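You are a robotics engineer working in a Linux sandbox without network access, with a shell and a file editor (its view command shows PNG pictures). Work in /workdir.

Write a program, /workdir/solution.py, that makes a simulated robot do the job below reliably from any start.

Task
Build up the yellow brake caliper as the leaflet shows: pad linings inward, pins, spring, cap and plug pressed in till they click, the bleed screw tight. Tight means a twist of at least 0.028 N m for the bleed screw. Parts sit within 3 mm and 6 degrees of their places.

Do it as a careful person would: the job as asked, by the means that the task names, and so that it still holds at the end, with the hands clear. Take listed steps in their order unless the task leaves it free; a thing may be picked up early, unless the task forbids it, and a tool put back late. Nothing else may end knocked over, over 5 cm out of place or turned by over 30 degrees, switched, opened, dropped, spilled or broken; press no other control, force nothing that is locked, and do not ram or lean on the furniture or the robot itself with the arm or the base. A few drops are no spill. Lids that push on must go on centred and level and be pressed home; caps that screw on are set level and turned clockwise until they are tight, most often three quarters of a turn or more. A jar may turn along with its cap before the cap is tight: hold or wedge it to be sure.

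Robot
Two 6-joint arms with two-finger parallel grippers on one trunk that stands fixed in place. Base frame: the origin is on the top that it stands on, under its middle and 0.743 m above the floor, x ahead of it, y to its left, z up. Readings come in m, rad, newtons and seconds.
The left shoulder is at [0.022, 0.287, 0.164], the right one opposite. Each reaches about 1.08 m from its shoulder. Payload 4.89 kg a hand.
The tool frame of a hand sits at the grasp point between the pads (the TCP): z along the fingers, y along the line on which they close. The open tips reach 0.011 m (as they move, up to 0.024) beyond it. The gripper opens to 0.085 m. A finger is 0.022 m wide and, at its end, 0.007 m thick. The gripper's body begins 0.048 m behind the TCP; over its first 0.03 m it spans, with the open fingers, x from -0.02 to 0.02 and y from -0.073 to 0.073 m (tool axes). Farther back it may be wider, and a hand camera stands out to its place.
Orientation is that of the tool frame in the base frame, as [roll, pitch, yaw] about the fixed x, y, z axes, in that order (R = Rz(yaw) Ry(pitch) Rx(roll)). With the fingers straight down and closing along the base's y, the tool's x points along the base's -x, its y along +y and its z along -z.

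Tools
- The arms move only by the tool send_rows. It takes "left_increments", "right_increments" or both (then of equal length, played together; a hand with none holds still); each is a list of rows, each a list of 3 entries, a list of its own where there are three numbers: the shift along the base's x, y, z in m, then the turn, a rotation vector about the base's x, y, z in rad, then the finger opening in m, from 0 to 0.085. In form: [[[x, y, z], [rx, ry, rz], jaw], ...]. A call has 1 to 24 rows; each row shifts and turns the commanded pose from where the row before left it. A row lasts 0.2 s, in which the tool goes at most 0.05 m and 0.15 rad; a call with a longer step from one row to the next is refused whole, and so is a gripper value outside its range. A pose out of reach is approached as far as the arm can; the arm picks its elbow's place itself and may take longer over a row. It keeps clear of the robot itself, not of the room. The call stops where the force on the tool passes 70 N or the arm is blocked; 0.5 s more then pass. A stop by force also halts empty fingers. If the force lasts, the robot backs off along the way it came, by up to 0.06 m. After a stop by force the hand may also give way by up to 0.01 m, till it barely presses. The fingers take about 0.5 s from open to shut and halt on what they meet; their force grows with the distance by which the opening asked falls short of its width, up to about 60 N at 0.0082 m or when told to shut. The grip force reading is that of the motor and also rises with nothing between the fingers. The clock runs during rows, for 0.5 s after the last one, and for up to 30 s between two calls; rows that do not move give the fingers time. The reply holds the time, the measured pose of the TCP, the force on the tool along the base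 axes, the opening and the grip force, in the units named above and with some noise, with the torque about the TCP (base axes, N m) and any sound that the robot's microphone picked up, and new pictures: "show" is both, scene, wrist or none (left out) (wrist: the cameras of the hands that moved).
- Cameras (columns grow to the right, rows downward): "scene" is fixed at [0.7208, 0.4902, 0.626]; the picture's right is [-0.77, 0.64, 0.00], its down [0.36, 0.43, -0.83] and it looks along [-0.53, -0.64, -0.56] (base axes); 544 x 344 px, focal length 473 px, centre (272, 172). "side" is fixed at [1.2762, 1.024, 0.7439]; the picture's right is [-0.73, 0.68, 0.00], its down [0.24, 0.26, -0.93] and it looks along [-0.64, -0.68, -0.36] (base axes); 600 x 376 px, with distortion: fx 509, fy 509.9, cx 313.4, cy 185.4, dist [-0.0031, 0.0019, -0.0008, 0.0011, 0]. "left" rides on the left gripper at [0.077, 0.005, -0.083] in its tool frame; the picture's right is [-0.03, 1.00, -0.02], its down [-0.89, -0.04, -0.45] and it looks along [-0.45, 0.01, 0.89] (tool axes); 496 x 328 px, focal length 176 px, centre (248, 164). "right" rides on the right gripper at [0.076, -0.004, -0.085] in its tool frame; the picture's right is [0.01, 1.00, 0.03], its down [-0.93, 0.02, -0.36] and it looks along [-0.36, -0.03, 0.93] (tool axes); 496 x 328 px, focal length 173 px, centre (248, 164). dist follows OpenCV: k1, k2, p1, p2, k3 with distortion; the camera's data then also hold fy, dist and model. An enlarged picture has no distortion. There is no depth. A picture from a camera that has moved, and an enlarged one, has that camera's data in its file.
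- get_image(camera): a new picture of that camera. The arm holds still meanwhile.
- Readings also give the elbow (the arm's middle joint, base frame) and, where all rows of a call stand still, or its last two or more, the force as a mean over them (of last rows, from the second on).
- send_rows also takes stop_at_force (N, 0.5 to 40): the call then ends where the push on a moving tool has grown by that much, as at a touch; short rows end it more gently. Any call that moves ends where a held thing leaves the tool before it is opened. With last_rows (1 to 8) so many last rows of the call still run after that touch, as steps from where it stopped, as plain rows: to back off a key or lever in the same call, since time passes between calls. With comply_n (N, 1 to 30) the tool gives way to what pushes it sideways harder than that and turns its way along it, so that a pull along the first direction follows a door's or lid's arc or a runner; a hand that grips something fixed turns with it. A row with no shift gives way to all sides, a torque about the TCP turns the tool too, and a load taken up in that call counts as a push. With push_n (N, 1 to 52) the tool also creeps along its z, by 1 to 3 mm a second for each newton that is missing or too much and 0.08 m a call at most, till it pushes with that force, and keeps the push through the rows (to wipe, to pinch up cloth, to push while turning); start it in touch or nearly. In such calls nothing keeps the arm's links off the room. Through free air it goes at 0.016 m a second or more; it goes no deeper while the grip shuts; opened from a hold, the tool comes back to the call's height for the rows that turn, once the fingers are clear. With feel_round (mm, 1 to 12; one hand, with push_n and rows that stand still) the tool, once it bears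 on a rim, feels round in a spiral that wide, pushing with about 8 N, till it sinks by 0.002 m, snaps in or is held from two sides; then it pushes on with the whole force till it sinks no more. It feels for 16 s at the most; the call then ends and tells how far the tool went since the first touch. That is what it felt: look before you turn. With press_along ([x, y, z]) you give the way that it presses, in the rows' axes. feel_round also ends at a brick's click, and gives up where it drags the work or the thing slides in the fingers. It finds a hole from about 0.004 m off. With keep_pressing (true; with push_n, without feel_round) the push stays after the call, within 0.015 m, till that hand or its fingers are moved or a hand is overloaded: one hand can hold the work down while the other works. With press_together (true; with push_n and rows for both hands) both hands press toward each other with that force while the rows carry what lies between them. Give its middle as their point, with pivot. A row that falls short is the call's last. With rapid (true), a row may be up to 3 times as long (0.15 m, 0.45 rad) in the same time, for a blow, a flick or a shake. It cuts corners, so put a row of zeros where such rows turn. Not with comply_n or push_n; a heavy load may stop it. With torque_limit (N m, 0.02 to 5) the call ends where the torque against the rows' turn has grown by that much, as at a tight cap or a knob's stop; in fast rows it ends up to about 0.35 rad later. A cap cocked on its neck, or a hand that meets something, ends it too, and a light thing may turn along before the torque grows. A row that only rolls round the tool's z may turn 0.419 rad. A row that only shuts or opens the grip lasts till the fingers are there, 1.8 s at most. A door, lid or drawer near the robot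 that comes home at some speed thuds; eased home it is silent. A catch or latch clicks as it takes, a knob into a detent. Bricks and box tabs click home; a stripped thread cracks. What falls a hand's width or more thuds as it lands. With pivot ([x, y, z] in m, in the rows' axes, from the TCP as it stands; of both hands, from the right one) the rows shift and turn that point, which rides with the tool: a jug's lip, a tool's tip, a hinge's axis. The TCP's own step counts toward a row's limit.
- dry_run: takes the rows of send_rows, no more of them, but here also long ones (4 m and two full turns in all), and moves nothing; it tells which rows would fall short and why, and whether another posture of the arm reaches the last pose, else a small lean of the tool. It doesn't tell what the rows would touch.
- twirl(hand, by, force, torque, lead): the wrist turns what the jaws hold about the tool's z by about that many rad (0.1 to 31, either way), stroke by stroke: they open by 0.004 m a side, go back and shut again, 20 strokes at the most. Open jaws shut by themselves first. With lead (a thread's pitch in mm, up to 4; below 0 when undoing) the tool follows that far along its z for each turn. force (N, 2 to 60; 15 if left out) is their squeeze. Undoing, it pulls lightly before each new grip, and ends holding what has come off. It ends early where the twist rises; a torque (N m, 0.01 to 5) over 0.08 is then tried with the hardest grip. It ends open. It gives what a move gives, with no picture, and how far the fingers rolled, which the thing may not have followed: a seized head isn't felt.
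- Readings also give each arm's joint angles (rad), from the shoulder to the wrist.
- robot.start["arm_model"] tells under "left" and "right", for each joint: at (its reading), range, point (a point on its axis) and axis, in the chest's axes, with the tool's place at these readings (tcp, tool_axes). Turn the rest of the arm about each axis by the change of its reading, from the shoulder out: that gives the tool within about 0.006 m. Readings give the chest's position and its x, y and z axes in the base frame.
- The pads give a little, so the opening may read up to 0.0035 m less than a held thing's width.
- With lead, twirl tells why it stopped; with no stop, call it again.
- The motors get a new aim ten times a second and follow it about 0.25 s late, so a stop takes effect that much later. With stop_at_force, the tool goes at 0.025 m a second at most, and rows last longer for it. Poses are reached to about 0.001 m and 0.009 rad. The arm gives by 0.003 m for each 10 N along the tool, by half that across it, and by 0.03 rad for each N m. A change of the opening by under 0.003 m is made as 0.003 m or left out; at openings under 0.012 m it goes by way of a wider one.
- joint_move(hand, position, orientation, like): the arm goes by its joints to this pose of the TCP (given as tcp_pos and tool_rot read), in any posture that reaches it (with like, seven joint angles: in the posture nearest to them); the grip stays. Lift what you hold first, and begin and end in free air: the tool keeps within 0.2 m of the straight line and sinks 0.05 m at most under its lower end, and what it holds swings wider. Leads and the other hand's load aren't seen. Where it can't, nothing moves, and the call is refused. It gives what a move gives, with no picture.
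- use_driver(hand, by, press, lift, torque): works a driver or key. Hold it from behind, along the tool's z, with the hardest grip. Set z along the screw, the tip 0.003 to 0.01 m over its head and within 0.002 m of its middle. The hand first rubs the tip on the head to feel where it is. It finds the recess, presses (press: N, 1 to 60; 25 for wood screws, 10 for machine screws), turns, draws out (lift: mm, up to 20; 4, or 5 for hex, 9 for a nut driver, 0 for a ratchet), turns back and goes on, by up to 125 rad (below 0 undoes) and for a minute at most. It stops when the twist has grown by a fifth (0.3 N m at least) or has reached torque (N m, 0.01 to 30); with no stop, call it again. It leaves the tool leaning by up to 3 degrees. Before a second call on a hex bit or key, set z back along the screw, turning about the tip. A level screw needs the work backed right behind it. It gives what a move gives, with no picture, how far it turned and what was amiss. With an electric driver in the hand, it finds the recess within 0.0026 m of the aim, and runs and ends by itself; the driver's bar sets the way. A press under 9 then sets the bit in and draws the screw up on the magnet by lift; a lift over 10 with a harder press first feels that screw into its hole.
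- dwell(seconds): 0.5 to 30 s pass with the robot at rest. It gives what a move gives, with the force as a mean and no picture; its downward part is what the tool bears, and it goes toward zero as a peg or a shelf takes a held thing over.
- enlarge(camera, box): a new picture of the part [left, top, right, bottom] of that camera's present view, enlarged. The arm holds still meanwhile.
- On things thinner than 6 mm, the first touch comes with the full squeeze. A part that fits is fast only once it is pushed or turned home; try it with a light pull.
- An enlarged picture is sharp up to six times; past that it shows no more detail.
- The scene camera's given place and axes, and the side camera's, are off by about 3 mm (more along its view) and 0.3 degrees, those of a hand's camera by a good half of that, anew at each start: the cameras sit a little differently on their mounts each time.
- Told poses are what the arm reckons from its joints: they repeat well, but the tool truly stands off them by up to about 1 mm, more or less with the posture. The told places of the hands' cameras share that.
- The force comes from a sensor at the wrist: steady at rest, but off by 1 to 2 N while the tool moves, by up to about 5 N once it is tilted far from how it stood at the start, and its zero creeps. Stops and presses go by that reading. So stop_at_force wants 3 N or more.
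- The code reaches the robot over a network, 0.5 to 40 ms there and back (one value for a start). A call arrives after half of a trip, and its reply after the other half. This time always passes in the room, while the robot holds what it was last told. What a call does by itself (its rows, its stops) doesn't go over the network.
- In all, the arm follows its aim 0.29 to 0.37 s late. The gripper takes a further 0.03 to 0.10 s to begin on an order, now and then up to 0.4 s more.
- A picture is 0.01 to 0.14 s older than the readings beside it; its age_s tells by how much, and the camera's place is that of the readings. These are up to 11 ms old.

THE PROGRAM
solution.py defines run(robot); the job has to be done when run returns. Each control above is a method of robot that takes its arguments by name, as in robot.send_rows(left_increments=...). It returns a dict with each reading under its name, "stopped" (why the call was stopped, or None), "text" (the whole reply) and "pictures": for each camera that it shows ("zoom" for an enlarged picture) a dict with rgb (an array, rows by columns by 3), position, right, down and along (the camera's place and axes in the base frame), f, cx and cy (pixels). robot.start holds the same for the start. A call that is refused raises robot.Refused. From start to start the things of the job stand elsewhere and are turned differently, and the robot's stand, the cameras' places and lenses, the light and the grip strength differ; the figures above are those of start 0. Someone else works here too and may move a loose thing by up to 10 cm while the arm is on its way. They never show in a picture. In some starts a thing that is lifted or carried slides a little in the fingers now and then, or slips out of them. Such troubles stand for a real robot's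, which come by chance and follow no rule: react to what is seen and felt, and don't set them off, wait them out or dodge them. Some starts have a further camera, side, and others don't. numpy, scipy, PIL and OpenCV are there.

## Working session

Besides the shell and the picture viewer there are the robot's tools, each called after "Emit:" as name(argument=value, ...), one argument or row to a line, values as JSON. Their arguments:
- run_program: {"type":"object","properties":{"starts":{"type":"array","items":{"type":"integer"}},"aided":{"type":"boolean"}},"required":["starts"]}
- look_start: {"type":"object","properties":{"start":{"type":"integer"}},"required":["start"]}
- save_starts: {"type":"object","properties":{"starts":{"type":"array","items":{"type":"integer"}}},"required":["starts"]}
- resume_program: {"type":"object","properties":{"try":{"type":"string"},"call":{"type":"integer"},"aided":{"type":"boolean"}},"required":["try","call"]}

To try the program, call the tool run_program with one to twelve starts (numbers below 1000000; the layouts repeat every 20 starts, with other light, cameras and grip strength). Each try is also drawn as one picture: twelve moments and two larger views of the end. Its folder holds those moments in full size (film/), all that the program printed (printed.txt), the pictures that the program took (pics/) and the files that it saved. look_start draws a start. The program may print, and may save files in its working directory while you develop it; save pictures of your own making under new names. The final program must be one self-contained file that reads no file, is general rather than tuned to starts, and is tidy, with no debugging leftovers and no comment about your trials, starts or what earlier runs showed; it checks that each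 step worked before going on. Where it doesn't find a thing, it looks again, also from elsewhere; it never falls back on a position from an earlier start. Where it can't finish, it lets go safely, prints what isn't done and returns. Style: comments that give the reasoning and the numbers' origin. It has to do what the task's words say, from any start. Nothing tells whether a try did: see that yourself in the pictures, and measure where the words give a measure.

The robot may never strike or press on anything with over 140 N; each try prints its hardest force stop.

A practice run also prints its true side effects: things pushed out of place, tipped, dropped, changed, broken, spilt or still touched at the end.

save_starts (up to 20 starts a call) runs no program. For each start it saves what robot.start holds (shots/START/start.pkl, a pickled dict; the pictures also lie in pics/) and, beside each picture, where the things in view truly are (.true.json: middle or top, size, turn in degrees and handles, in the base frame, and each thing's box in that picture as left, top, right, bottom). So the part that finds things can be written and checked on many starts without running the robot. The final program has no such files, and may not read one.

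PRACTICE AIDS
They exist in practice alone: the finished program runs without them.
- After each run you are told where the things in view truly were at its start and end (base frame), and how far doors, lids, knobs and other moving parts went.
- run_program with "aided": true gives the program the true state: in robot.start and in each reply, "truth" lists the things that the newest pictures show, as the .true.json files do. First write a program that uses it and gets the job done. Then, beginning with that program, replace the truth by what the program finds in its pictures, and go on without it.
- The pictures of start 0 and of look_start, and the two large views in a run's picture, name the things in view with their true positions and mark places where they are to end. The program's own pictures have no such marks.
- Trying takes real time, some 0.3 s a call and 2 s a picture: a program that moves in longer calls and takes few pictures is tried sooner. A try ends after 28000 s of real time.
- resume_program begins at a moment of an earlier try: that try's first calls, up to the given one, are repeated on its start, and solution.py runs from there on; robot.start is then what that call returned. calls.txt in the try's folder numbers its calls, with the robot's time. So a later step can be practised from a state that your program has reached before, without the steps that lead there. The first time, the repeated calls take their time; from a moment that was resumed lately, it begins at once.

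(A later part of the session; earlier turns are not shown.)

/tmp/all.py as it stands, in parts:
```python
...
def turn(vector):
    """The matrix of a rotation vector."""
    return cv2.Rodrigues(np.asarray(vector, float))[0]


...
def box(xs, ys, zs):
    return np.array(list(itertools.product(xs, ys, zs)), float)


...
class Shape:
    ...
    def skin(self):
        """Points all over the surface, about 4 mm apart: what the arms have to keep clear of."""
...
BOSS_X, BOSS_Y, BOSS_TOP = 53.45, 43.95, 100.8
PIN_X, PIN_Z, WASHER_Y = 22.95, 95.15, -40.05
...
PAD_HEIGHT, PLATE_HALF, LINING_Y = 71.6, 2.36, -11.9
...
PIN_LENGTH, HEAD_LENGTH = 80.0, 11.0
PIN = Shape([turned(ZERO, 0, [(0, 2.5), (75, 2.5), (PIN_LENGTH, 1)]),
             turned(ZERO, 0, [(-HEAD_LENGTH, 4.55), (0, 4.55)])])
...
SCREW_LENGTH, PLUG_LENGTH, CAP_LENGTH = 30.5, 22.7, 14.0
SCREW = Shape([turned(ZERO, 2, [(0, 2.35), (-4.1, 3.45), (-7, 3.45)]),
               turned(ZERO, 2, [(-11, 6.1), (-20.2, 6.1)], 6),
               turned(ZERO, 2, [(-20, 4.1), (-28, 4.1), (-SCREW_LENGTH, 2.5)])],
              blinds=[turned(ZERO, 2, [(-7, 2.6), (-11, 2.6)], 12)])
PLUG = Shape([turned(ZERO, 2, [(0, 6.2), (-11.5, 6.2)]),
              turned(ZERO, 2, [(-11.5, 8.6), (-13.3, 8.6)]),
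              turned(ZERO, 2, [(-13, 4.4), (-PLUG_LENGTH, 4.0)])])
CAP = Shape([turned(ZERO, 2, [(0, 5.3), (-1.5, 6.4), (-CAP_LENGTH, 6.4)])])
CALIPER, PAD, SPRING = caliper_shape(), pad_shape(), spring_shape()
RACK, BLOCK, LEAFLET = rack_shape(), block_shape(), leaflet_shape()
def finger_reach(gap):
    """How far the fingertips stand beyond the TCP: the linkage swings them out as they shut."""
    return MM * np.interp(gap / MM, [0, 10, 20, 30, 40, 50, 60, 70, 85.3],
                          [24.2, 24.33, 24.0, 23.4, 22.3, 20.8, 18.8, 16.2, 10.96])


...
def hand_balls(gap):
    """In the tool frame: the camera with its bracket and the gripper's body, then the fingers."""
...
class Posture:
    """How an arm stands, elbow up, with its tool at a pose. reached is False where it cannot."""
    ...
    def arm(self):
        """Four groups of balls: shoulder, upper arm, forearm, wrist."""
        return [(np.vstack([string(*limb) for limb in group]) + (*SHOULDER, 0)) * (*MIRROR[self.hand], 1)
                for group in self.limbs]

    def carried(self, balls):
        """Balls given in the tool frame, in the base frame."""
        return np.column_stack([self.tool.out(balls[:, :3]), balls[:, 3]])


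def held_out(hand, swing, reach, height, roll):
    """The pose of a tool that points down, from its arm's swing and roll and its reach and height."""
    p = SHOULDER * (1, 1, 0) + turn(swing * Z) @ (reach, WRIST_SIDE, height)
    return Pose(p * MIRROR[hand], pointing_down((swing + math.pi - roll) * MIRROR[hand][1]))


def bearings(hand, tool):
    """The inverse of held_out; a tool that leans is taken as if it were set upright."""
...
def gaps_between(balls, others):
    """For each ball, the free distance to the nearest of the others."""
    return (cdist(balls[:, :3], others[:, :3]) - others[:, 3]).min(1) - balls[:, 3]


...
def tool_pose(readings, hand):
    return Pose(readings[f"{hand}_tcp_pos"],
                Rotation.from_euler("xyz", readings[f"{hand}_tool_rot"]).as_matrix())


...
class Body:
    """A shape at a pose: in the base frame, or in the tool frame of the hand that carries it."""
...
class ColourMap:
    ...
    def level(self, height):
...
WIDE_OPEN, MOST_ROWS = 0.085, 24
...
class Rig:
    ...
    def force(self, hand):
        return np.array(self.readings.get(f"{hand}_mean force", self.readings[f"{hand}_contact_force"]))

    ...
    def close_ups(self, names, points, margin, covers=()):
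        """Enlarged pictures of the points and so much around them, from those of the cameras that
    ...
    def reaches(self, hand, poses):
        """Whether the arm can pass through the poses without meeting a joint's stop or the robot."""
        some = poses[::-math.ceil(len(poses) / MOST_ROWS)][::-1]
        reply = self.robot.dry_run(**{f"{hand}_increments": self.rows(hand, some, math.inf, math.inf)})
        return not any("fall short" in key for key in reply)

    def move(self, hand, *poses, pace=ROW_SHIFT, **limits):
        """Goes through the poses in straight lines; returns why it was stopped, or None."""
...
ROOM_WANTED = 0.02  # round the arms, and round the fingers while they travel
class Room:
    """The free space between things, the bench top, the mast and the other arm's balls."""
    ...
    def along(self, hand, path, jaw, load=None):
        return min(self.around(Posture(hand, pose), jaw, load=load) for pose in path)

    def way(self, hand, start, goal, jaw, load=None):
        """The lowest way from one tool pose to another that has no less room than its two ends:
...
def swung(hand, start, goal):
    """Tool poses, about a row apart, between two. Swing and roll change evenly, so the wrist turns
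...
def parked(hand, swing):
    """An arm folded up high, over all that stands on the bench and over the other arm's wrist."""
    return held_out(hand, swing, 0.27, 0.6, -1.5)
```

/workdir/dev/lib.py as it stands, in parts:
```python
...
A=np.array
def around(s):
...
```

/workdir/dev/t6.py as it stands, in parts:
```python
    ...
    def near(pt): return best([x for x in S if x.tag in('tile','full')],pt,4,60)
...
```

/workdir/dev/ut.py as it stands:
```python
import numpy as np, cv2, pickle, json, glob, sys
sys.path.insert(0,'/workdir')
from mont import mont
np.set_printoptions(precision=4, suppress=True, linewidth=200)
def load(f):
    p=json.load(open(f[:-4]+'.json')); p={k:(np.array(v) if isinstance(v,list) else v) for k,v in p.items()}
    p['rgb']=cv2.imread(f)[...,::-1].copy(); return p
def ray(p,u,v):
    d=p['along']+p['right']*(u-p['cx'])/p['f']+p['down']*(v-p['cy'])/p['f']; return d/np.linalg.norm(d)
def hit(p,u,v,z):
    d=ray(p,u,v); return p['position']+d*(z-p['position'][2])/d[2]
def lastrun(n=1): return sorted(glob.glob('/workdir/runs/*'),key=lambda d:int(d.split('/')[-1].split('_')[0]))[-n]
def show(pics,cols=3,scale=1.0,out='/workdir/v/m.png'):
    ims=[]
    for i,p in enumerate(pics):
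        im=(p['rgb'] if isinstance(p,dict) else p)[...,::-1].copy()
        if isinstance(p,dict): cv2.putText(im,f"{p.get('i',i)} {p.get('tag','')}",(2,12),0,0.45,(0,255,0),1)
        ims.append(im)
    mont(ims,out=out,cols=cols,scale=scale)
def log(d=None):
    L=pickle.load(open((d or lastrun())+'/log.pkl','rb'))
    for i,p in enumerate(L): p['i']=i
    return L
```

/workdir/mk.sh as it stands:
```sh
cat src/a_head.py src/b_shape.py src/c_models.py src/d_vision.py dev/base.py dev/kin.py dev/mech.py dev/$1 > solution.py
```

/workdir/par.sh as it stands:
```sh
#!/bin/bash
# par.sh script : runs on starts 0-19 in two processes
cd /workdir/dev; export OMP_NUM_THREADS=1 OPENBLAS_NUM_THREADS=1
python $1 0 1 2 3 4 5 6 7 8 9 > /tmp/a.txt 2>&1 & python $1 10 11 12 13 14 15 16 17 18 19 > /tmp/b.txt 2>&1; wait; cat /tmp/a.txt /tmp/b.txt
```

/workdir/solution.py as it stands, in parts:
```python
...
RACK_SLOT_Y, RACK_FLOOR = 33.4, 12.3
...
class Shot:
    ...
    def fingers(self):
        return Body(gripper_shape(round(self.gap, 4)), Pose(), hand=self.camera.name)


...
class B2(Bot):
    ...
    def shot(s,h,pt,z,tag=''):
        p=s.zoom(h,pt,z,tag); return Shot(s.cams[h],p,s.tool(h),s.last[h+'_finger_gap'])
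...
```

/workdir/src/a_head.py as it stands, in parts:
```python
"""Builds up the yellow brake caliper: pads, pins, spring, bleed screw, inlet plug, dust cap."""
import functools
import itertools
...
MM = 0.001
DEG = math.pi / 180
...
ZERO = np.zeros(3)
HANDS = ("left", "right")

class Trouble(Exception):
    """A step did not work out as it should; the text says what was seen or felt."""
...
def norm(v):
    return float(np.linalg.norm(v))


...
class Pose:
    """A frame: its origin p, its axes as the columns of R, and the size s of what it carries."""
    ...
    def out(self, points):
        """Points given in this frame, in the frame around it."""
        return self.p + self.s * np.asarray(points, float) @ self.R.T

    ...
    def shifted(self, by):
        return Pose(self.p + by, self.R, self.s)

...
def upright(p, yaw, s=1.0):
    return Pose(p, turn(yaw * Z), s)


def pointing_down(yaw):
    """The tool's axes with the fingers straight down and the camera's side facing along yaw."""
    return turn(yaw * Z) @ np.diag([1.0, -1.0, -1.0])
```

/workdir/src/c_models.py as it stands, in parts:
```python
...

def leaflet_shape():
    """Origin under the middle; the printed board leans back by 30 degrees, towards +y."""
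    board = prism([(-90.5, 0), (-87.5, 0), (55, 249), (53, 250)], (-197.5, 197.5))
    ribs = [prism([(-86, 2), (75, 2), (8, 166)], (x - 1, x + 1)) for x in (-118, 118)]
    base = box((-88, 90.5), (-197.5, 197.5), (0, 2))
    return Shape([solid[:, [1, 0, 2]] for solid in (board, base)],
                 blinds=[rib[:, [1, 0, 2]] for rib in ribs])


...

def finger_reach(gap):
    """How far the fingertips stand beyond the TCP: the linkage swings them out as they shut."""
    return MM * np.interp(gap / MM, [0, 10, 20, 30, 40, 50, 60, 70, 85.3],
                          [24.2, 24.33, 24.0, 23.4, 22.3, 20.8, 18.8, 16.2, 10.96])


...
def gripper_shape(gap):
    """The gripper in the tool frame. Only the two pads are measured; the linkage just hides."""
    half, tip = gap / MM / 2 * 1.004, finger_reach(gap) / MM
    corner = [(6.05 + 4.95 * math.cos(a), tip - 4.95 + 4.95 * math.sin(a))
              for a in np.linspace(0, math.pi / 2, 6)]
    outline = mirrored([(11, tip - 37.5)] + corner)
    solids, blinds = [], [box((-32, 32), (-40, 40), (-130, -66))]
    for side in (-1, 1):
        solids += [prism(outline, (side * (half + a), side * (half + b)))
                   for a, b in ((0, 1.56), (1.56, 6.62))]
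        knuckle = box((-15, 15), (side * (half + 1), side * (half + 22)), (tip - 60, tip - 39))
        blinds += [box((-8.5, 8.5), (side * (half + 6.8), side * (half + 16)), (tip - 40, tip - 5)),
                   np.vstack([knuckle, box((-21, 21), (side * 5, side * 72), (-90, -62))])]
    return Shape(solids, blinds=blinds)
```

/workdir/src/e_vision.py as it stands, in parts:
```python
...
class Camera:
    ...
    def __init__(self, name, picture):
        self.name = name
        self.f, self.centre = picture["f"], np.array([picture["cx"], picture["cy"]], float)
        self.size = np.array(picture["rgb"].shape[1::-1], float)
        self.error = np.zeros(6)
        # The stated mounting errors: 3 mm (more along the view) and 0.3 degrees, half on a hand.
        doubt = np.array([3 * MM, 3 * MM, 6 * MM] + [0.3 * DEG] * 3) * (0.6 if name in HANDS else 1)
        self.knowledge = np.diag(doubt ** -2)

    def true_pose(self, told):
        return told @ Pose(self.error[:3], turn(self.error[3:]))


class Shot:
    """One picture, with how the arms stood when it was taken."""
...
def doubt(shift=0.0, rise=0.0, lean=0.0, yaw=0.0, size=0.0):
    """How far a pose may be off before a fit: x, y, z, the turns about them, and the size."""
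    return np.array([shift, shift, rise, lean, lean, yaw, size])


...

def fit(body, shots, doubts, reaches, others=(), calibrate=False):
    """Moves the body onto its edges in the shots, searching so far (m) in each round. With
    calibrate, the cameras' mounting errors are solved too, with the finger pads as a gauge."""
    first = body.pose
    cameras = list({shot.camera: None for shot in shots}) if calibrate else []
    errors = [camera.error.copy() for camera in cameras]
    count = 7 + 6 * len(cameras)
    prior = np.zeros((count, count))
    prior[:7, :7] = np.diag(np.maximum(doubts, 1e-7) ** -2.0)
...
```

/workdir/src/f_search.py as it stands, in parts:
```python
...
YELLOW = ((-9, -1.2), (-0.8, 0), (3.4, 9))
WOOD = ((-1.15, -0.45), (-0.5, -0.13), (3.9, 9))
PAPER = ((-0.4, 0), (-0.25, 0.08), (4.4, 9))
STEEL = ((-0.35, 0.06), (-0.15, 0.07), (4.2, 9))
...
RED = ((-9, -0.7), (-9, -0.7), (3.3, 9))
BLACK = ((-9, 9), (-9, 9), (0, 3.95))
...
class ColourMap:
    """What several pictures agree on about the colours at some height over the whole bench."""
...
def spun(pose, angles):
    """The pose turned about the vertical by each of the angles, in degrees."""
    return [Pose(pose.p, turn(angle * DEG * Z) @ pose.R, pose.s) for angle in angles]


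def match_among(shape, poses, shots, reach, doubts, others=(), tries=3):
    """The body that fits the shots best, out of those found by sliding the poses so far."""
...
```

```bash
cd /workdir && sed -i 's/^import functools/import collections\nimport functools/; s/^HANDS = ("left", "right")/HANDS = ("left", "right")\nOTHER = {"left": "right", "right": "left"}/' src/a_head.py && cat > src/i_bench.py <<'E'
class Bench:
    """What stands where, and the arms' moves among it."""

    def __init__(self, rig):
        self.rig = rig
        self.things = []
        self.height, self.size = 0.0, 1.0  # of the bench top, and of the job's things
        self.busy = None                   # the hand that was last at work

    def others(self, *but):
        """The things whose places are known and that no hand holds."""
        return [thing for thing in self.things if thing.pose and not thing.hand and thing not in but]

    def balls(self, hand, tool):
        posture = Posture(hand, tool)
        return np.vstack([*posture.arm, posture.carried(hand_balls(WIDE_OPEN))])

    def room(self, hand, but=None, alone=False):
        """The room for an arm. With alone, only the shoulder of the other one counts."""
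        other = OTHER[hand], self.rig.tool(OTHER[hand])
        return Room(self.others(but), self.height, Posture(*other).arm[0] if alone else self.balls(*other))

    def travel(self, hand, goal):
        """Takes a hand, with what it holds, through free air to a pose."""
        loads = [thing.pose.out(thing.shape.skin[::12]) for thing in self.things if thing.hand == hand]
        load = np.insert(loads[0], 3, 4 * MM, axis=1) if loads else None
        room, path = self.room(hand).way(hand, self.rig.tool(hand), goal, self.rig.jaws[hand], load)
        if room < -0.25 or not self.rig.reaches(hand, path):
            raise Trouble(f"the {hand} arm has no free way to {goal.p.round(3)}")
        stopped = self.rig.move(hand, *path, goal)
        if stopped:
            raise Trouble(stopped)

    def parking(self, hand, poses):
        """Where the other arm best waits while this hand goes to the poses: the room that it
        leaves, and its pose. Its shoulder sweeps low over the bench, so it turns no further than
        it has to, and never past a thing."""
        idle = OTHER[hand]
        needed = np.vstack([self.balls(hand, pose) for pose in poses])
        room, now = self.room(idle, alone=True), bearings(idle, self.rig.tool(idle))[0]
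        least = min(0.5, room.along(idle, [parked(idle, now)], WIDE_OPEN) - 0.05)
        choices = []
        for step in (-0.1, 0.1):
            for swing in np.arange(now, now + 26 * step, step):
                pose = parked(idle, swing)
                if abs(swing) > max(1.4, abs(now)) or room.along(idle, [pose], WIDE_OPEN) < least:
                    break
                left = min(1, gaps_between(self.balls(idle, pose)[5:], needed).min() / (3 * ROOM_WANTED))
                choices.append((left - 0.05 * abs(swing - now), min(1, 3 * left), pose))
        return max(choices, key=lambda choice: choice[0])[1:]

    def make_way(self, hand, poses):
        idle, pose = OTHER[hand], self.parking(hand, poses)[1]
        if norm(self.rig.tool(idle).p - pose.p) > 0.01:
            self.travel(idle, pose)
        self.busy = hand

    def viewpoints(self, hand, place):
        """Poses with room to spare from which the hand's camera looks down on a place of the bench,
        past the fingers, in the order of their roll."""
        room, found = self.room(hand, alone=True), []
        for yaw in np.arange(8) * 45 * DEG:
            axes = pointing_down(yaw)
            poses = [Pose(place * (1, 1, 0) + (self.height + height) * Z - 0.035 * axes[:, 0], axes)
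                     for height in (0.19, 0.26, 0.34)]
            found += [pose for pose in poses if room.along(hand, [pose], WIDE_OPEN) > 0.6][:1]
        return sorted(found, key=lambda pose: Posture(hand, pose).roll)

    def look_at(self, place, span):
        """Close-ups of a place of the bench, from a hand over it and from the fixed cameras."""
        def effort(choice):
            hand, pose = choice
            return ((hand != self.busy) + 10 * pose.p[2] + 2 * abs(bearings(hand, pose)[1] - 0.5) +
                    0.3 * abs(Posture(hand, pose).roll - Posture(hand, self.rig.tool(hand)).roll))

        for hand, pose in sorted(((hand, pose) for hand in HANDS for pose in self.viewpoints(hand, place)), key=effort):
            if self.parking(hand, [pose])[0] > 0.5:
                self.make_way(hand, [pose])
                self.travel(hand, pose)
                break
        square = place + box((-span, 0, span), (-span, 0, span), (0.02,))
        return self.rig.close_ups([name for name in self.rig.cameras if name != OTHER.get(self.busy)],
                                  square, 0, self.others())


E
cat > src/j_parts.py <<'E'
# ---------------------------------------------------------------------------------------------
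# The parts: how each is held, and how it goes in
# ---------------------------------------------------------------------------------------------

# tips: the fingertips' pose in the part's frame. width: the opening read when it is held there.
# cost: how much room the grip is worth less than the best one. short: how far from its seat the
# part is when the fingers are in the way and have to take it anew.
Grip = collections.namedtuple("Grip", "tips width cost short", defaults=(0.0, 0.0))

# nose: the point that enters first. way: where it goes, in the caliper's frame. stroke: from the
# nose entering to the seat. spins: the turns about z that leave the part as it is. squeeze: how far
# the jaws are told to shut beyond its width. click: how far before its seat it may begin to resist.
Kind = collections.namedtuple("Kind", "shape colour grips nose way stroke spins squeeze click")


def from_above(x, z, yaw):
    return Pose(MM * np.array([x, 0, z]), pointing_down(yaw * DEG))


FULL_GRIP = 10 * MM
ALL_ROUND = range(0, 360, 30)
# By the back plate's top, in the middle, where the fingers pass between the caliper's lugs.
PAD_KIND = Kind(PAD, BLACK, [Grip(from_above(0, -16, yaw), 4.7 * MM) for yaw in (0, 180)],
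                -PAD_HEIGHT * MM * Z, -Z, 70.5 * MM, [0], FULL_GRIP, 0)
# By the head, best with the camera over the point. Where the hand cannot get that far back, by the
# shank between the cradle's posts, to be fed in hand over hand.
PIN_KIND = Kind(PIN, STEEL,
                [Grip(from_above(-11.5, -8, yaw), 9.1 * MM, yaw / 300) for yaw in (0, 180)] +
                [Grip(from_above(x, -8, yaw), 5 * MM, 0.8 + x / 100 + yaw / 300, (x + 13) * MM)
                 for x in (14, 22, 34, 39, 43, 47) for yaw in (0, 180)],
                PIN_LENGTH * MM * X, Y, PIN_LENGTH * MM, [0], FULL_GRIP, 8 * MM)
# By the walls of its hat, so that the fingers stay clear of the pads.
SPRING_KIND = Kind(SPRING, STEEL, [Grip(from_above(0, 12.5, yaw), 17.3 * MM) for yaw in (90, 270)],
                   ZERO, -Z, 10 * MM, [0, 180], FULL_GRIP, 8 * MM)
# By two flats of its hexagon.
SCREW_KIND = Kind(SCREW, BRASS, [Grip(from_above(0, -17.3, yaw), 10.5 * MM) for yaw in range(0, 360, 60)],
                  -SCREW_LENGTH * MM * Z, -Z, 3.7 * MM, range(0, 360, 60), FULL_GRIP, 0)
PLUG_KIND = Kind(PLUG, RED, [Grip(from_above(0, -9.5, yaw), 12.4 * MM) for yaw in ALL_ROUND],
                 -PLUG_LENGTH * MM * Z, -Z, 9 * MM, ALL_ROUND, FULL_GRIP, 6.5 * MM)
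# The cap is hollow rubber: a full grip flattens it to 7 mm.
CAP_KIND = Kind(CAP, BLACK, [Grip(from_above(0, -9, yaw), 12.8 * MM) for yaw in ALL_ROUND],
                -CAP_LENGTH * MM * Z, -Z, 11 * MM, ALL_ROUND, 5 * MM, 8 * MM)

# seat: the part's place in the caliper's frame, turned the way that suits the hand.
Plan = collections.namedtuple("Plan", "hand grip seat")


class Part(Body):
    """A body that has a seat on the caliper. Its pose is None while it has yet to be found."""

    def __init__(self, name, kind, place, yaw=0):
        super().__init__(kind.shape, None)
        self.name, self.kind = name, kind
        self.seat = upright(MM * np.array(place), yaw * DEG)


def tool_at(pose, grip):
    """The tool's pose when it holds a part that is at this pose."""
    tips = pose @ grip.tips
    return Pose(tips.p - finger_reach(grip.width) * tips.R[:, 2], tips.R)


def opening(grip):
    """The jaws' opening on the way to a grip and away from it: 6 mm to spare on each side."""
    return grip.width + 12 * MM


def hovering(tool):
    """The pose from which the camera takes its last look at a part, with the fingers clear of it."""
    return tool @ Pose(-0.05 * Z)


def before_seat(kind, seat, back):
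    return seat.shifted(-back * kind.way)


def ready_pose(kind, seat):
    """Where a part is held to be measured against the caliper: clear of it even if it has slid."""
    return before_seat(kind, seat, kind.stroke + 3 * MM).shifted(14 * MM * Z)


def plans_for(part, bench, caliper, begun=False):
    """The ways to take a part to its seat, those with the most room first. With begun, it already
    sits in its hole and only has to be pushed on."""
    kind, ranked = part.kind, []
    for hand in HANDS:
        room = bench.room(hand, but=part, alone=True)
        known = {}

        def rated(tool, jaw):
            key = (*tool.p.round(3), *tool.R.round(2).flat, jaw)
            if key not in known:
                posture = Posture(hand, tool)
                known[key] = room.around(posture, jaw, at_fingers=1.5 * MM), posture.roll
            return known[key]

        for grip, seat in itertools.product(kind.grips, spun(part.seat, kind.spins)):
            tools = [tool_at(part.pose, grip), tool_at(caliper.pose @ before_seat(kind, seat, grip.short), grip)]
            tools += [hovering(tool) for tool in tools]
            if not begun:
                ready = caliper.pose @ ready_pose(kind, seat)
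                tools += [tool_at(ready, grip), tool_at(ready.shifted(-14 * MM * Z), grip)]
            rooms, rolls = zip(*(rated(tool, opening(grip)) for tool in tools))
            worth = min(rooms) - grip.cost - 0.1 * (hand != bench.busy) - 0.02 * (np.ptp(rolls) + np.abs(rolls).max())
            if min(rooms) > 0:
                ranked.append((worth, min(rooms), Plan(hand, grip, seat), tools))
    return sorted(ranked, key=lambda entry: -entry[0])


E
sed -i 's/^RED = /BRASS = ((-1.4, -0.3), (-0.4, 0), (3.4, 9))\nRED = /' src/f_search.py
cat > dev/t7.py <<'E'
from lib import *
import time
class FR:
    def __init__(s,st): s.st=st
    def tool(s,h): return tool_pose(s.st,h)
for s in map(int,sys.argv[1:]):
    if s in(5,9,14,15,1): continue
    st=pickle.load(open(f'/workdir/shots/{s}/start.pkl','rb')); t0=time.time()
    F=[Pose(*x) for x in pickle.load(open(f'/workdir/data/found{s}.pkl','rb'))]
    cal,leaf,block,rack=[Body(sh,p) for sh,p in zip((CALIPER,LEAFLET,BLOCK,RACK),F)]
    b=Bench(FR(st)); b.height=cal.pose.p[2]
    P=[Part('pad',PAD_KIND,(0,23.3,103.3)),Part('pad',PAD_KIND,(0,-23.3,103.3),180),Part('pin',PIN_KIND,(PIN_X,WASHER_Y,PIN_Z),90),Part('pin',PIN_KIND,(-PIN_X,WASHER_Y,PIN_Z),90),
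       Part('spr',SPRING_KIND,(0,0,91.5)),Part('scr',SCREW_KIND,(BOSS_X,BOSS_Y,127.6)),Part('plug',PLUG_KIND,(-BOSS_X,BOSS_Y,114.5)),Part('cap',CAP_KIND,(BOSS_X,BOSS_Y,124))]
    U=lambda h,p,y=0:h.pose@upright(MM*A(p),y*DEG)
    for p,q in zip(P,[U(rack,(0,38,83.9)),U(rack,(0,-28.6,83.9)),U(block,(-71.25,-40.55,31.35),90),U(block,(-23.35,-40.55,31.35),90),F[4],U(block,(24,42.7,38.6)),U(block,(71.75,42.7,32.1)),U(block,(40,-10,32.5))]): p.pose=q
    b.things=[cal,leaf,block,rack]+P; out=f'{s:2d}'
    for p in P:
        R=plans_for(p,b,cal)
        if not R: out+=f' | {p.name} NONE'
        else:
            w,r,pl,tools=R[0]; pr,pp=b.parking(pl.hand,tools); b.busy=pl.hand
            out+=f' | {p.name} {pl.hand[0]} {r:.1f} p{pr:.1f}'+(f' c{pl.grip.cost:.2f}' if pl.grip.cost else '')
        p.pose=cal.pose@p.seat
    print(out,round(time.time()-t0,1),flush=True)
E
./par.sh t7.py
```

```text
 0 | pad l 1.0 p1.0 | pad l 1.0 p1.0 | pin l 1.0 p1.0 | pin l 1.0 p1.0 | spr l 1.0 p1.0 | scr l 1.0 p1.0 | plug r 1.0 p1.0 | cap r 1.0 p1.0 1.4
 2 | pad NONE | pad NONE | pin l 1.0 p1.0 | pin l 1.0 p1.0 | spr l 1.0 p1.0 | scr l 1.0 p1.0 | plug l 1.0 p1.0 | cap l 1.0 p1.0 0.9
 3 | pad r 1.0 p1.0 | pad r 1.0 p1.0 | pin r 0.6 p1.0 c1.27 | pin l 1.0 p1.0 c1.23 | spr l 1.0 p1.0 | scr l 1.0 p1.0 | plug l 1.0 p1.0 | cap l 1.0 p1.0 1.0
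 4 | pad l 1.0 p1.0 | pad l 1.0 p1.0 | pin l 1.0 p1.0 | pin l 1.0 p1.0 | spr l 1.0 p1.0 | scr l 1.0 p1.0 | plug l 1.0 p1.0 | cap l 1.0 p1.0 0.9
 6 | pad l 1.0 p1.0 | pad l 1.0 p1.0 | pin l 0.1 p1.0 c1.27 | pin l 0.4 p1.0 c1.27 | spr l 1.0 p1.0 | scr l 1.0 p1.0 | plug l 1.0 p1.0 | cap l 1.0 p1.0 1.1
 7 | pad l 1.0 p1.0 | pad l 1.0 p1.0 | pin l 1.0 p1.0 | pin l 1.0 p1.0 | spr l 1.0 p1.0 | scr l 1.0 p1.0 | plug l 1.0 p1.0 | cap l 1.0 p1.0 0.8
 8 | pad r 1.0 p1.0 | pad r 1.0 p1.0 | pin r 1.0 p1.0 | pin r 1.0 p1.0 | spr r 1.0 p1.0 | scr r 1.0 p1.0 | plug r 1.0 p1.0 | cap r 1.0 p1.0 1.1
10 | pad l 1.0 p-0.1 | pad l 1.0 p-3.2 | pin l 1.0 p1.0 | pin l 1.0 p1.0 | spr l 0.1 p1.0 | scr l 1.0 p1.0 | plug r 1.0 p1.0 | cap r 1.0 p1.0 1.4
11 | pad r 1.0 p1.0 | pad r 1.0 p1.0 | pin r 1.0 p1.0 | pin r 1.0 p1.0 | spr NONE | scr r 1.0 p1.0 | plug r 1.0 p1.0 | cap r 1.0 p1.0 1.0
12 | pad r 1.0 p1.0 | pad r 1.0 p1.0 | pin r 1.0 p1.0 | pin r 1.0 p1.0 | spr r 1.0 p1.0 | scr r 1.0 p1.0 | plug r 1.0 p1.0 | cap r 1.0 p1.0 1.1
13 | pad r 1.0 p1.0 | pad r 1.0 p1.0 | pin r 0.9 p1.0 c1.27 | pin l 1.0 p1.0 c1.14 | spr l 1.0 p1.0 | scr l 1.0 p1.0 | plug l 0.4 p0.7 | cap l 1.0 p1.0 1.1
16 | pad l 0.7 p1.0 | pad r 0.7 p1.0 | pin l 1.0 p1.0 | pin l 0.6 p1.0 | spr l 1.0 p1.0 | scr l 1.0 p1.0 | plug l 1.0 p1.0 | cap l 1.0 p1.0 1.1
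17 | pad l 1.0 p1.0 | pad r 1.0 p1.0 | pin r 1.0 p1.0 | pin r 1.0 p1.0 | spr r 1.0 p1.0 | scr r 1.0 p1.0 | plug r 1.0 p1.0 | cap r 1.0 p1.0 1.0
18 | pad r 1.0 p1.0 | pad r 1.0 p1.0 | pin r 1.0 p1.0 | pin r 1.0 p1.0 | spr r 1.0 p1.0 | scr r 1.0 p1.0 | plug r 1.0 p1.0 | cap r 1.0 p1.0 1.0
19 | pad r 1.0 p1.0 | pad r 1.0 p1.0 | pin r 0.7 p1.0 c1.27 | pin l 1.0 p1.0 c1.19 | spr l 1.0 p1.0 | scr l 1.0 p1.0 | plug l 0.8 p0.5 | cap l 1.0 p1.0 1.0
```

```bash
cd /workdir/dev && python - <<'E'
from lib import *
for s in range(20):
    S,T=around(s); o=[]
    for t in T:
        if t['name'] not in('caliper pad','pad pin','pad spring','bleed screw','dust cap','inlet plug','small parts block','pad rack','leaflet'):
            c=A(t['centre']); d=min(norm(c[:2]-[.06,y]) for y in(-.42,.42))
            if d<0.7: o.append(f"{t['name']} {c.round(2)} {t['size']} d{d:.2f}")
    print(s,sorted(set(o)))
F=[Pose(*x) for x in pickle.load(open(f'/workdir/data/found2.pkl','rb'))]
for f in F: print(f.p,f.yaw/DEG,f.s)
E
```

```text
0 []
1 []
2 []
3 []
4 []
5 []
6 ['brake cleaner can [0.56 0.4  0.11] [0.065, 0.065, 0.231] d0.50']
7 []
8 []
9 []
10 []
11 []
12 []
13 ['brake cleaner can [0.63 0.52 0.09] [0.066, 0.066, 0.201] d0.58']
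14 []
15 []
16 []
17 []
18 []
19 ['brake cleaner can [0.64 0.48 0.11] [0.062, 0.062, 0.228] d0.59']
[ 0.467  -0.1518 -0.0065] 91.07216531745297 1.0004009765409294
[ 0.1741 -0.0523 -0.0066] 87.47977843028204 1.0042152978546346
[ 0.5181  0.0975 -0.0062] 124.53884290667766 1.0004009765427966
[ 0.4246 -0.3753 -0.0068] -52.68940959275078 1.00040097654098
[ 0.3748 -0.2591 -0.0072] -66.49355882088271 1.0004009765414066
```

```bash
cd /workdir/dev && python - <<'E'
import sys; sys.argv=['x','2']
src=open('t7.py').read().replace("        R=plans_for(p,b,cal)\n","""        R=plans_for(p,b,cal)
        if not R:
          for h in HANDS:
            room=b.room(h,p,True)
            for g in p.kind.grips:
                print(h,[(round(room.around(Posture(h,t),opening(g),.0015),2),round(Posture(h,t).roll,2)) for t in (tool_at(p.pose,g),tool_at(cal.pose@p.seat,g),tool_at(cal.pose@ready_pose(p.kind,p.seat),g))])
""")
exec(src)
E
```

```text
left [(-9.0, -3.12), (1.0, -0.77), (1.0, -0.77)]
left [(np.float64(-0.21), 0.02), (1.0, 2.37), (1.0, 2.37)]
right [(np.float64(-1.3), -2.39), (1.0, 1.87), (1.0, 1.87)]
right [(np.float64(-1.3), 0.75), (1.0, -1.27), (1.0, -1.27)]
left [(-9.0, -3.04), (1.0, 2.33), (1.0, 2.33)]
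left [(np.float64(-0.28), 0.1), (1.0, -0.82), (1.0, -0.82)]
right [(np.float64(-1.54), -2.54), (np.float64(0.59), -1.3), (1.0, -1.3)]
right [(np.float64(-1.54), 0.6), (np.float64(0.59), 1.84), (1.0, 1.84)]
 2 | pad NONE | pad NONE | pin l 1.0 p1.0 | pin l 1.0 p1.0 | spr l 1.0 p1.0 | scr l 1.0 p1.0 | plug l 1.0 p1.0 | cap l 1.0 p1.0 1.1
```

```bash
cd /workdir && python - <<'E'
p='src/j_parts.py'; s=open(p).read()
a=s.index('def from_above'); b=s.index('# seat: the part')
s=s[:a]+'''def grips_at(x, z, lowest, width, yaws, leans=(0, -12, 12, -22, 22), cost=0.0, short=0.0):
    """Grips with the fingers' middle line through a point (mm) and their lowest corner at a level.
    They may lean about the line on which they close, which takes the wrist round what is near."""
    grips = []
    for yaw, lean in itertools.product(yaws, leans):
        sin, cos = abs(math.sin(lean * DEG)), math.cos(lean * DEG)
        depth = (z - lowest - CORNER_X * sin - CORNER_RADIUS * (1 - cos)) / cos
        line = Pose(MM * np.array([x, 0, z]), pointing_down(yaw * DEG) @ turn(lean * DEG * Y))
        grips.append(Grip(line @ Pose(depth * MM * Z), width * MM, cost + abs(lean) / 100, short * MM))
    return grips


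def pin_grips():
    """By the head, best with the camera over the point. Where the hand cannot get that far back
    from the caliper, by the shank between the cradle's posts, to be fed in hand over hand."""
    grips = []
    for yaw, cost in ((0, 0.0), (180, 0.6)):
        for lean in (0, -12, 12, -22, 22):
            grips += grips_at(-11.5 - abs(lean) / 7, 0, -8, 9.1, [yaw], [lean], cost)
        for x in (14, 22, 34, 39, 43, 47):
            grips += grips_at(x, 0, -8, 5, [yaw], [0], cost + 0.8 + x / 100, short=x + 13)
    return grips


FULL_GRIP = 10 * MM
ALL_ROUND, FLATS = range(0, 360, 30), range(0, 360, 60)
# By the back plate's top, in the middle, where the fingers pass between the caliper's lugs.
PAD_KIND = Kind(PAD, BLACK, grips_at(0, -8, -16, 4.7, (0, 180)),
                -PAD_HEIGHT * MM * Z, -Z, 70.5 * MM, [0], FULL_GRIP, 0)
PIN_KIND = Kind(PIN, STEEL, pin_grips(), PIN_LENGTH * MM * X, Y, PIN_LENGTH * MM, [0], FULL_GRIP, 8 * MM)
# By the walls of its hat, so that the fingers stay clear of the pads.
SPRING_KIND = Kind(SPRING, STEEL, grips_at(0, 20, 12.5, 17.3, (90, 270)),
                   ZERO, -Z, 10 * MM, [0, 180], FULL_GRIP, 8 * MM)
# By two flats of its hexagon, and upright, as the wrist has to turn it.
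SCREW_KIND = Kind(SCREW, BRASS, grips_at(0, -14, -17.3, 10.5, FLATS, [0]),
                  -SCREW_LENGTH * MM * Z, -Z, 3.7 * MM, FLATS, FULL_GRIP, 0)
PLUG_KIND = Kind(PLUG, RED, grips_at(0, -5, -9.5, 12.4, ALL_ROUND),
                 -PLUG_LENGTH * MM * Z, -Z, 9 * MM, ALL_ROUND, FULL_GRIP, 6.5 * MM)
# The cap is hollow rubber: a full grip flattens it to 7 mm.
CAP_KIND = Kind(CAP, BLACK, grips_at(0, -5, -9, 12.8, ALL_ROUND),
                -CAP_LENGTH * MM * Z, -Z, 11 * MM, ALL_ROUND, 5 * MM, 8 * MM)

'''+s[b:]
s=s.replace('"tips width cost short", defaults=(0.0, 0.0))','"tips width cost short")')
open(p,'w').write(s)
p='src/c_models.py'; s=open(p).read()
s=s.replace('''def finger_reach(gap):''','''CORNER_X, CORNER_RADIUS = 6.05, 4.95  # the fingertips' rounded corners


def finger_reach(gap):''').replace("[(6.05 + 4.95 * math.cos(a), tip - 4.95 + 4.95 * math.sin(a))","[(CORNER_X + CORNER_RADIUS * math.cos(a), tip - CORNER_RADIUS * (1 - math.sin(a)))").replace("leaflet_shape()\n\n\nCORNER","leaflet_shape()\n\nCORNER")
open(p,'w').write(s)
E
sed -i 's/abs(swing) > max(1.4, abs(now))/abs(swing) > 2.05/' src/i_bench.py; ./par.sh t7.py
```

```text
 0 | pad l 1.0 p1.0 | pad l 1.0 p1.0 | pin l 1.0 p1.0 | pin l 1.0 p1.0 | spr l 1.0 p1.0 | scr l 1.0 p1.0 | plug r 1.0 p1.0 | cap r 1.0 p1.0 2.8
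 2 | pad l 1.0 p1.0 c0.12 | pad l 1.0 p1.0 c0.12 | pin l 1.0 p1.0 | pin l 1.0 p1.0 | spr l 1.0 p1.0 | scr l 1.0 p1.0 | plug l 1.0 p1.0 | cap l 1.0 p1.0 2.6
 3 | pad r 1.0 p1.0 | pad r 1.0 p1.0 | pin r 0.6 p1.0 c1.27 | pin l 1.0 p1.0 c1.23 | spr l 1.0 p1.0 | scr l 1.0 p1.0 | plug l 1.0 p1.0 | cap l 1.0 p1.0 2.5
 4 | pad l 1.0 p1.0 | pad l 1.0 p1.0 | pin l 1.0 p1.0 | pin l 1.0 p1.0 | spr l 1.0 p1.0 | scr l 1.0 p1.0 | plug l 1.0 p1.0 | cap l 1.0 p1.0 2.1
 6 | pad l 1.0 p1.0 | pad l 1.0 p1.0 | pin l 0.1 p1.0 c1.27 | pin l 0.4 p1.0 c1.27 | spr l 1.0 p1.0 | scr l 1.0 p1.0 | plug l 1.0 p1.0 | cap l 1.0 p1.0 2.5
 7 | pad l 1.0 p1.0 | pad l 1.0 p1.0 | pin l 1.0 p1.0 | pin l 1.0 p1.0 | spr l 1.0 p1.0 | scr l 1.0 p1.0 | plug l 1.0 p1.0 | cap l 1.0 p1.0 1.8
 8 | pad r 1.0 p1.0 | pad r 1.0 p1.0 | pin r 1.0 p1.0 | pin r 1.0 p1.0 | spr r 1.0 p1.0 | scr r 1.0 p1.0 | plug r 1.0 p1.0 | cap r 1.0 p1.0 2.5
10 | pad l 1.0 p1.0 | pad l 1.0 p1.0 | pin l 1.0 p1.0 | pin l 1.0 p1.0 | spr l 0.4 p1.0 c0.12 | scr l 1.0 p1.0 | plug r 1.0 p1.0 | cap r 1.0 p1.0 2.8
11 | pad r 1.0 p1.0 | pad r 1.0 p1.0 | pin r 1.0 p1.0 | pin r 1.0 p1.0 | spr l 1.0 p1.0 c0.22 | scr l 1.0 p1.0 | plug l 1.0 p1.0 | cap l 1.0 p1.0 2.7
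12 | pad r 1.0 p1.0 | pad r 1.0 p1.0 | pin r 1.0 p1.0 | pin r 1.0 p1.0 | spr r 1.0 p1.0 | scr r 1.0 p1.0 | plug r 1.0 p1.0 | cap r 1.0 p1.0 2.7
13 | pad r 1.0 p1.0 | pad r 1.0 p1.0 | pin r 0.9 p1.0 c1.27 | pin l 0.1 p1.0 c0.22 | spr l 1.0 p1.0 | scr l 1.0 p1.0 | plug l 1.0 p1.0 c0.12 | cap l 1.0 p1.0 2.4
16 | pad l 1.0 p1.0 c0.12 | pad r 1.0 p1.0 c0.22 | pin l 1.0 p1.0 | pin l 1.0 p1.0 c0.12 | spr l 1.0 p1.0 | scr l 1.0 p1.0 | plug l 1.0 p1.0 | cap l 1.0 p1.0 2.4
17 | pad l 1.0 p1.0 | pad r 1.0 p1.0 | pin r 1.0 p1.0 | pin r 1.0 p1.0 | spr r 1.0 p1.0 | scr r 1.0 p1.0 | plug r 1.0 p1.0 | cap r 1.0 p1.0 2.5
18 | pad r 1.0 p1.0 | pad r 1.0 p1.0 | pin r 1.0 p1.0 | pin r 1.0 p1.0 | spr r 1.0 p1.0 | scr r 1.0 p1.0 | plug r 1.0 p1.0 | cap r 1.0 p1.0 2.3
19 | pad r 1.0 p1.0 | pad r 1.0 p1.0 | pin r 0.7 p1.0 c1.27 | pin l 1.0 p1.0 c1.19 | spr l 1.0 p1.0 | scr l 1.0 p1.0 | plug l 1.0 p1.0 c0.12 | cap l 1.0 p1.0 2.4
```

```bash
cd /workdir && cat >> src/f_search.py <<'E'
def right_way_round(body, shots, doubts, others=()):
    """Settles the way that a nearly symmetric thing faces, by fitting it both ways."""
    twin = Body(body.shape, spun(body.pose, [180])[0])
    if fit(twin, shots, doubts, NEAR, others) > fit(body, shots, doubts, NEAR, others):
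        body.pose, body.match = twin.pose, twin.match


E
python - <<'E'
p='/workdir/src/e_vision.py'; s=open(p).read()
s=s.replace('''def fit(body, shots''','''# How far a fit searches in each of its rounds, for a body known to 4 mm or to 1.5 mm.
NEAR, FINE = MM * np.array([4, 3, 2, 1.2, 0.7]), MM * np.array([2, 1.2, 0.6])


def fit(body, shots''')
open(p,'w').write(s)
E
cat > src/k_survey.py <<'E'
# ---------------------------------------------------------------------------------------------
# Finding the things
# ---------------------------------------------------------------------------------------------

# The share of its edges that is found for a thing that is there is 0.5 to 0.9, by chance under 0.4.
SURE, LIKELY = 0.58, 0.42
WORK_RADIUS = 0.6  # the job's things stand round the caliper; what is further off is another's


class Survey:
    """Finds the things on the bench and keeps their places up to date."""

    def __init__(self, bench):
        self.bench, self.rig = bench, bench.rig
        self.caliper, self.leaflet, self.block, self.rack = bench.things = [
            Body(shape, None) for shape in (CALIPER, LEAFLET, BLOCK, RACK)]
        self.wide_shots = [shot for shot in self.rig.first_shots if shot.camera.name != "side"]
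        self.caliper_shots = []
        self.calibrated = set()

    def look_around(self):
        """Finds the large things. Till then the arms only rise and roll: a swing might hit one."""
        wanted = ((self.caliper, YELLOW), (self.leaflet, PAPER), (self.block, WOOD), (self.rack, WOOD))
        for reach, rolls in ((0.42, (-1.5, -2.85)), (0.3, (-2, 0)), (0.5, (0, -2.3))):
            for roll in rolls:
                for hand in HANDS:
                    tool = self.rig.tool(hand)
                    self.rig.move(hand, *swung(hand, tool, held_out(hand, bearings(hand, tool)[0], reach, 0.5, roll)))
                self.wide_shots += [self.rig.shot(hand) for hand in HANDS]
            self.wide_shots.append(self.rig.shot("scene"))
            if all(thing.pose or self.find_upright(thing, colour) for thing, colour in wanted):
                return
        raise Trouble("the caliper, the leaflet, the block and the rack were not all found")

    def candidates(self, shape, colour, count):
        """Poses on the bench where the colours suggest such a thing."""
        places = ColourMap(self.wide_shots, self.bench.height).places(
            shape, colour, self.bench.size, [thing for thing in self.bench.things[:4] if thing.pose])
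        near = (pose for pose, _ in itertools.islice(places, 40)
                if not self.caliper.pose or norm(pose.p - self.caliper.pose.p) < WORK_RADIUS)
        return itertools.islice(near, count)

    def find_upright(self, thing, colour):
        """Tries the likely places of a thing with close-ups from all cameras, where they stand."""
        shape, others, found = thing.shape, self.bench.others(thing), []
        # The caliper tells the bench's height and the size; only the leaflet has a size of its own.
        doubts = doubt(0.01, 0.004 if shape is CALIPER else 0.001, 0, 0.1, 0.04 * (shape in (CALIPER, LEAFLET)))
        for guess in self.candidates(shape, colour, 5):
            shots = self.rig.close_ups(self.rig.cameras, guess.out(shape.skin[::20]), 0.04, others)
            poses = spun(guess, [half + angle for half in (0, 180) for angle in range(-40, 41, 8)])
            found.append((match_among(shape, poses, shots, 0.02 + shape.radius / 8, doubts, others), shots))
            if found[-1][0].match > SURE:
                break
        best, shots = max(found, key=lambda entry: entry[0].match, default=(thing, []))
        if best.match < LIKELY:
            return False
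        thing.pose = best.pose
        if thing is self.caliper:
            fit(thing, shots, doubts, NEAR, calibrate=True)
            self.bench.height, self.bench.size = thing.pose.p[2], thing.pose.s
        right_way_round(thing, shots, doubts, others)
        return True

    def calibrate(self, hand):
        """Looks at the caliper from three sides and at the hand's own fingers. That gives the true
        seat of its camera, and the caliper's place and size to about half a millimetre."""
        bench, rig, caliper = self.bench, self.rig, self.caliper
        poses = bench.viewpoints(hand, caliper.pose.p)
        poses = sorted(sorted(poses, key=lambda pose: abs(Posture(hand, pose).roll))[:5], key=poses.index)[::2]
        if hand in self.calibrated or not poses:
            return
        bench.make_way(hand, poses)
        rig.grip(hand, WIDE_OPEN)
        shots = []
        for pose in poses:
            bench.travel(hand, pose)
            shots += rig.close_ups([hand], caliper.pose.out(CALIPER.skin[::20]), 5 * MM)
        pads = box((-0.011, 0.011), (-0.05, 0.05), (-0.027, 0.011))
        shots += rig.close_ups([hand], rig.tool(hand).out(pads), 4 * MM)
        doubts = doubt(0.01, 0.01, 0.001, 0.05, 0.03)
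        fit(caliper, shots, doubts, 2 * NEAR, bench.others())
        if not self.calibrated:
            right_way_round(caliper, shots, doubts, bench.others(caliper))
        self.caliper_shots += shots
        for camera in {shot.camera for shot in self.caliper_shots}:
            camera.reset()
        if fit(caliper, self.caliper_shots, doubts, [*NEAR, *FINE], bench.others(), calibrate=True) < LIKELY:
            raise Trouble("the caliper does not show clearly from close by")
        self.calibrated.add(hand)
        rise = caliper.pose.p[2] - bench.height
        bench.height, bench.size = caliper.pose.p[2], caliper.pose.s
        for thing in bench.others(caliper, self.leaflet):
            thing.pose = Pose(thing.pose.p + rise * Z, thing.pose.R, bench.size)


E
python - <<'E'
p='/workdir/src/e_vision.py'; s=open(p).read()
a=s.index("        self.error = np.zeros(6)"); b=s.index("    def true_pose")
s=s[:a]+'''        self.reset()

    def reset(self):
        """Back to the stated errors: 3 mm (more along the view) and 0.3 degrees, half on a hand."""
        stated = np.array([3 * MM, 3 * MM, 6 * MM] + [0.3 * DEG] * 3) * (0.6 if self.name in HANDS else 1)
        self.error, self.knowledge = np.zeros(6), np.diag(stated ** -2)

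'''+s[b:]
open(p,'w').write(s)
E
cat > dev/debug.py <<'E'
# ---- development only: records pictures, calls and fits ----
import pickle, time, traceback
_LOG=open('trace.txt','w'); _SHOTS=[]; _FITS=[]; _T0=time.time(); _RIG=[]
def say(*a):
    print('%6.1f'%(_RIG[0].readings['clock'] if _RIG else 0),*a,file=_LOG,flush=True)
def _pp(p): return f"{(p.p*1000).round(1).tolist()} {(Rotation.from_matrix(p.R).as_euler('xyz')/DEG).round(1).tolist()} s{p.s:.3f}"
_NAMES={id(v):k for k,v in list(globals().items()) if isinstance(v,Shape)}
_si=Shot.__init__
def _shot_init(self,camera,picture,readings):
    _si(self,camera,picture,readings)
    if _RIG and any(picture is p for p in _RIG[0].pictures.values()): return
    self.n=len(_SHOTS); q=dict(picture); q['rgb']=cv2.imencode('.png',np.asarray(picture['rgb'],np.uint8))[1]
    _SHOTS.append(dict(q,cam=camera.name,read={k:v for k,v in readings.items() if k not in('pictures','text','truth','arm_model')}))
Shot.__init__=_shot_init
_ri=Rig.__init__
def _rig_init(self,robot):
    _ri(self,robot); _RIG.append(self)
Rig.__init__=_rig_init
_fit=fit
def fit(body,shots,doubts,reaches,others=(),calibrate=False):
    before=body.pose; m=_fit(body,shots,doubts,reaches,others,calibrate)
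    name=_NAMES.get(id(body.shape),'?'); caller=traceback.extract_stack(limit=2)[0].name
    _FITS.append(dict(shape=name,pose=(body.pose.p,body.pose.R,body.pose.s),before=(before.p,before.R,before.s),hand=body.hand,shots=[s.n for s in shots],cams=[(s.pose.p,s.pose.R) for s in shots],match=m,caller=caller,
        others=[(_NAMES.get(id(o.shape)),(o.pose.p,o.pose.R,o.pose.s),o.hand) for o in others if o is not body]))
    say(f' fit#{len(_FITS)-1} {caller} {name} {_pp(body.pose)} d{((body.pose.p-before.p)*1000).round(1).tolist()} m{m:.2f} n{body.points}',[s.camera.name[:2]+str(s.n) for s in shots])
    return m
_call=Rig.call; _N=[0]
def _rig_call(self,control,**a):
    r=_call(self,control,**a); l=self.readings; _N[0]+=1
    h=a.get('hand') or next((k.split('_')[0] for k in a if k.endswith('increments')),'left')
    st=[f.name for f in traceback.extract_stack(limit=7)[:-1] if f.name not in('move','shift','stay')][-2:]
    say(*st,h[0],len(a.get(h+'_increments',[])),{k:v for k,v in a.items() if not k.endswith('increments') and k!='hand'} or '',(np.array(l[h+'_tcp_pos'])*1000).round(1).tolist(),'F',self.force(h).round(1).tolist(),'gap',round(self.gap(h)*1000,1),l[h+'_gripper_force'],
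        {k:v for k,v in l.items() if not k.startswith(('left_','right_','chest')) and v and k not in('clock','text','pictures','truth','arm_model','stops so far')} or '')
    return r
Rig.call=_rig_call
_run=run
def run(robot):
    try: _run(robot)
    except Exception: 
        say(traceback.format_exc()); print(traceback.format_exc()[-600:])
    pickle.dump((_SHOTS,_FITS),open('log.pkl','wb'))
    print('real %.0f s, cpu %.0f, %d calls, %d pictures'%(time.time()-_T0,time.process_time(),_N[0],len(_SHOTS)))
E
cat > dev/r1.py <<'E'
def run(robot):
    rig=Rig(robot); bench=Bench(rig); sv=Survey(bench)
    sv.look_around()
    for side in(-1,1):
        p=Part('pad',PAD_KIND,(0,0,0)); p.pose=sv.rack.pose@upright(MM*np.array([0,side*RACK_SLOT_Y,83.9]),0); bench.things.append(p)
    sp=Body(SPRING,None); ok=sv.find_upright(sp,STEEL); bench.things.append(sp)
    print([round(t.match,2) for t in bench.things]); print(_pp(sv.caliper.pose))
    sv.calibrate('left'); print(_pp(sv.caliper.pose))
    for t,span in ((sv.block,0.12),(sv.rack,0.08),(sp,0.07)):
        if t.pose:
            shots=bench.look_at(t.pose.p,span); fit(t,[s for s in shots if s.camera.name in HANDS],doubt(0.005,0.0003,0,0.05),NEAR,bench.others())
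    sv.calibrate('right'); print(_pp(sv.caliper.pose))
E
cat > mk.sh <<'E'
#!/bin/bash
# mk.sh [extra dev files]: builds solution.py from src (plus the extras)
cd /workdir; cat src/*.py > solution.py
for f in "$@"; do echo >> solution.py; cat dev/$f >> solution.py; done
python -m py_compile solution.py && wc -l solution.py
E
./mk.sh r1.py debug.py
```

```text
bash: ./mk.sh: Permission denied
```

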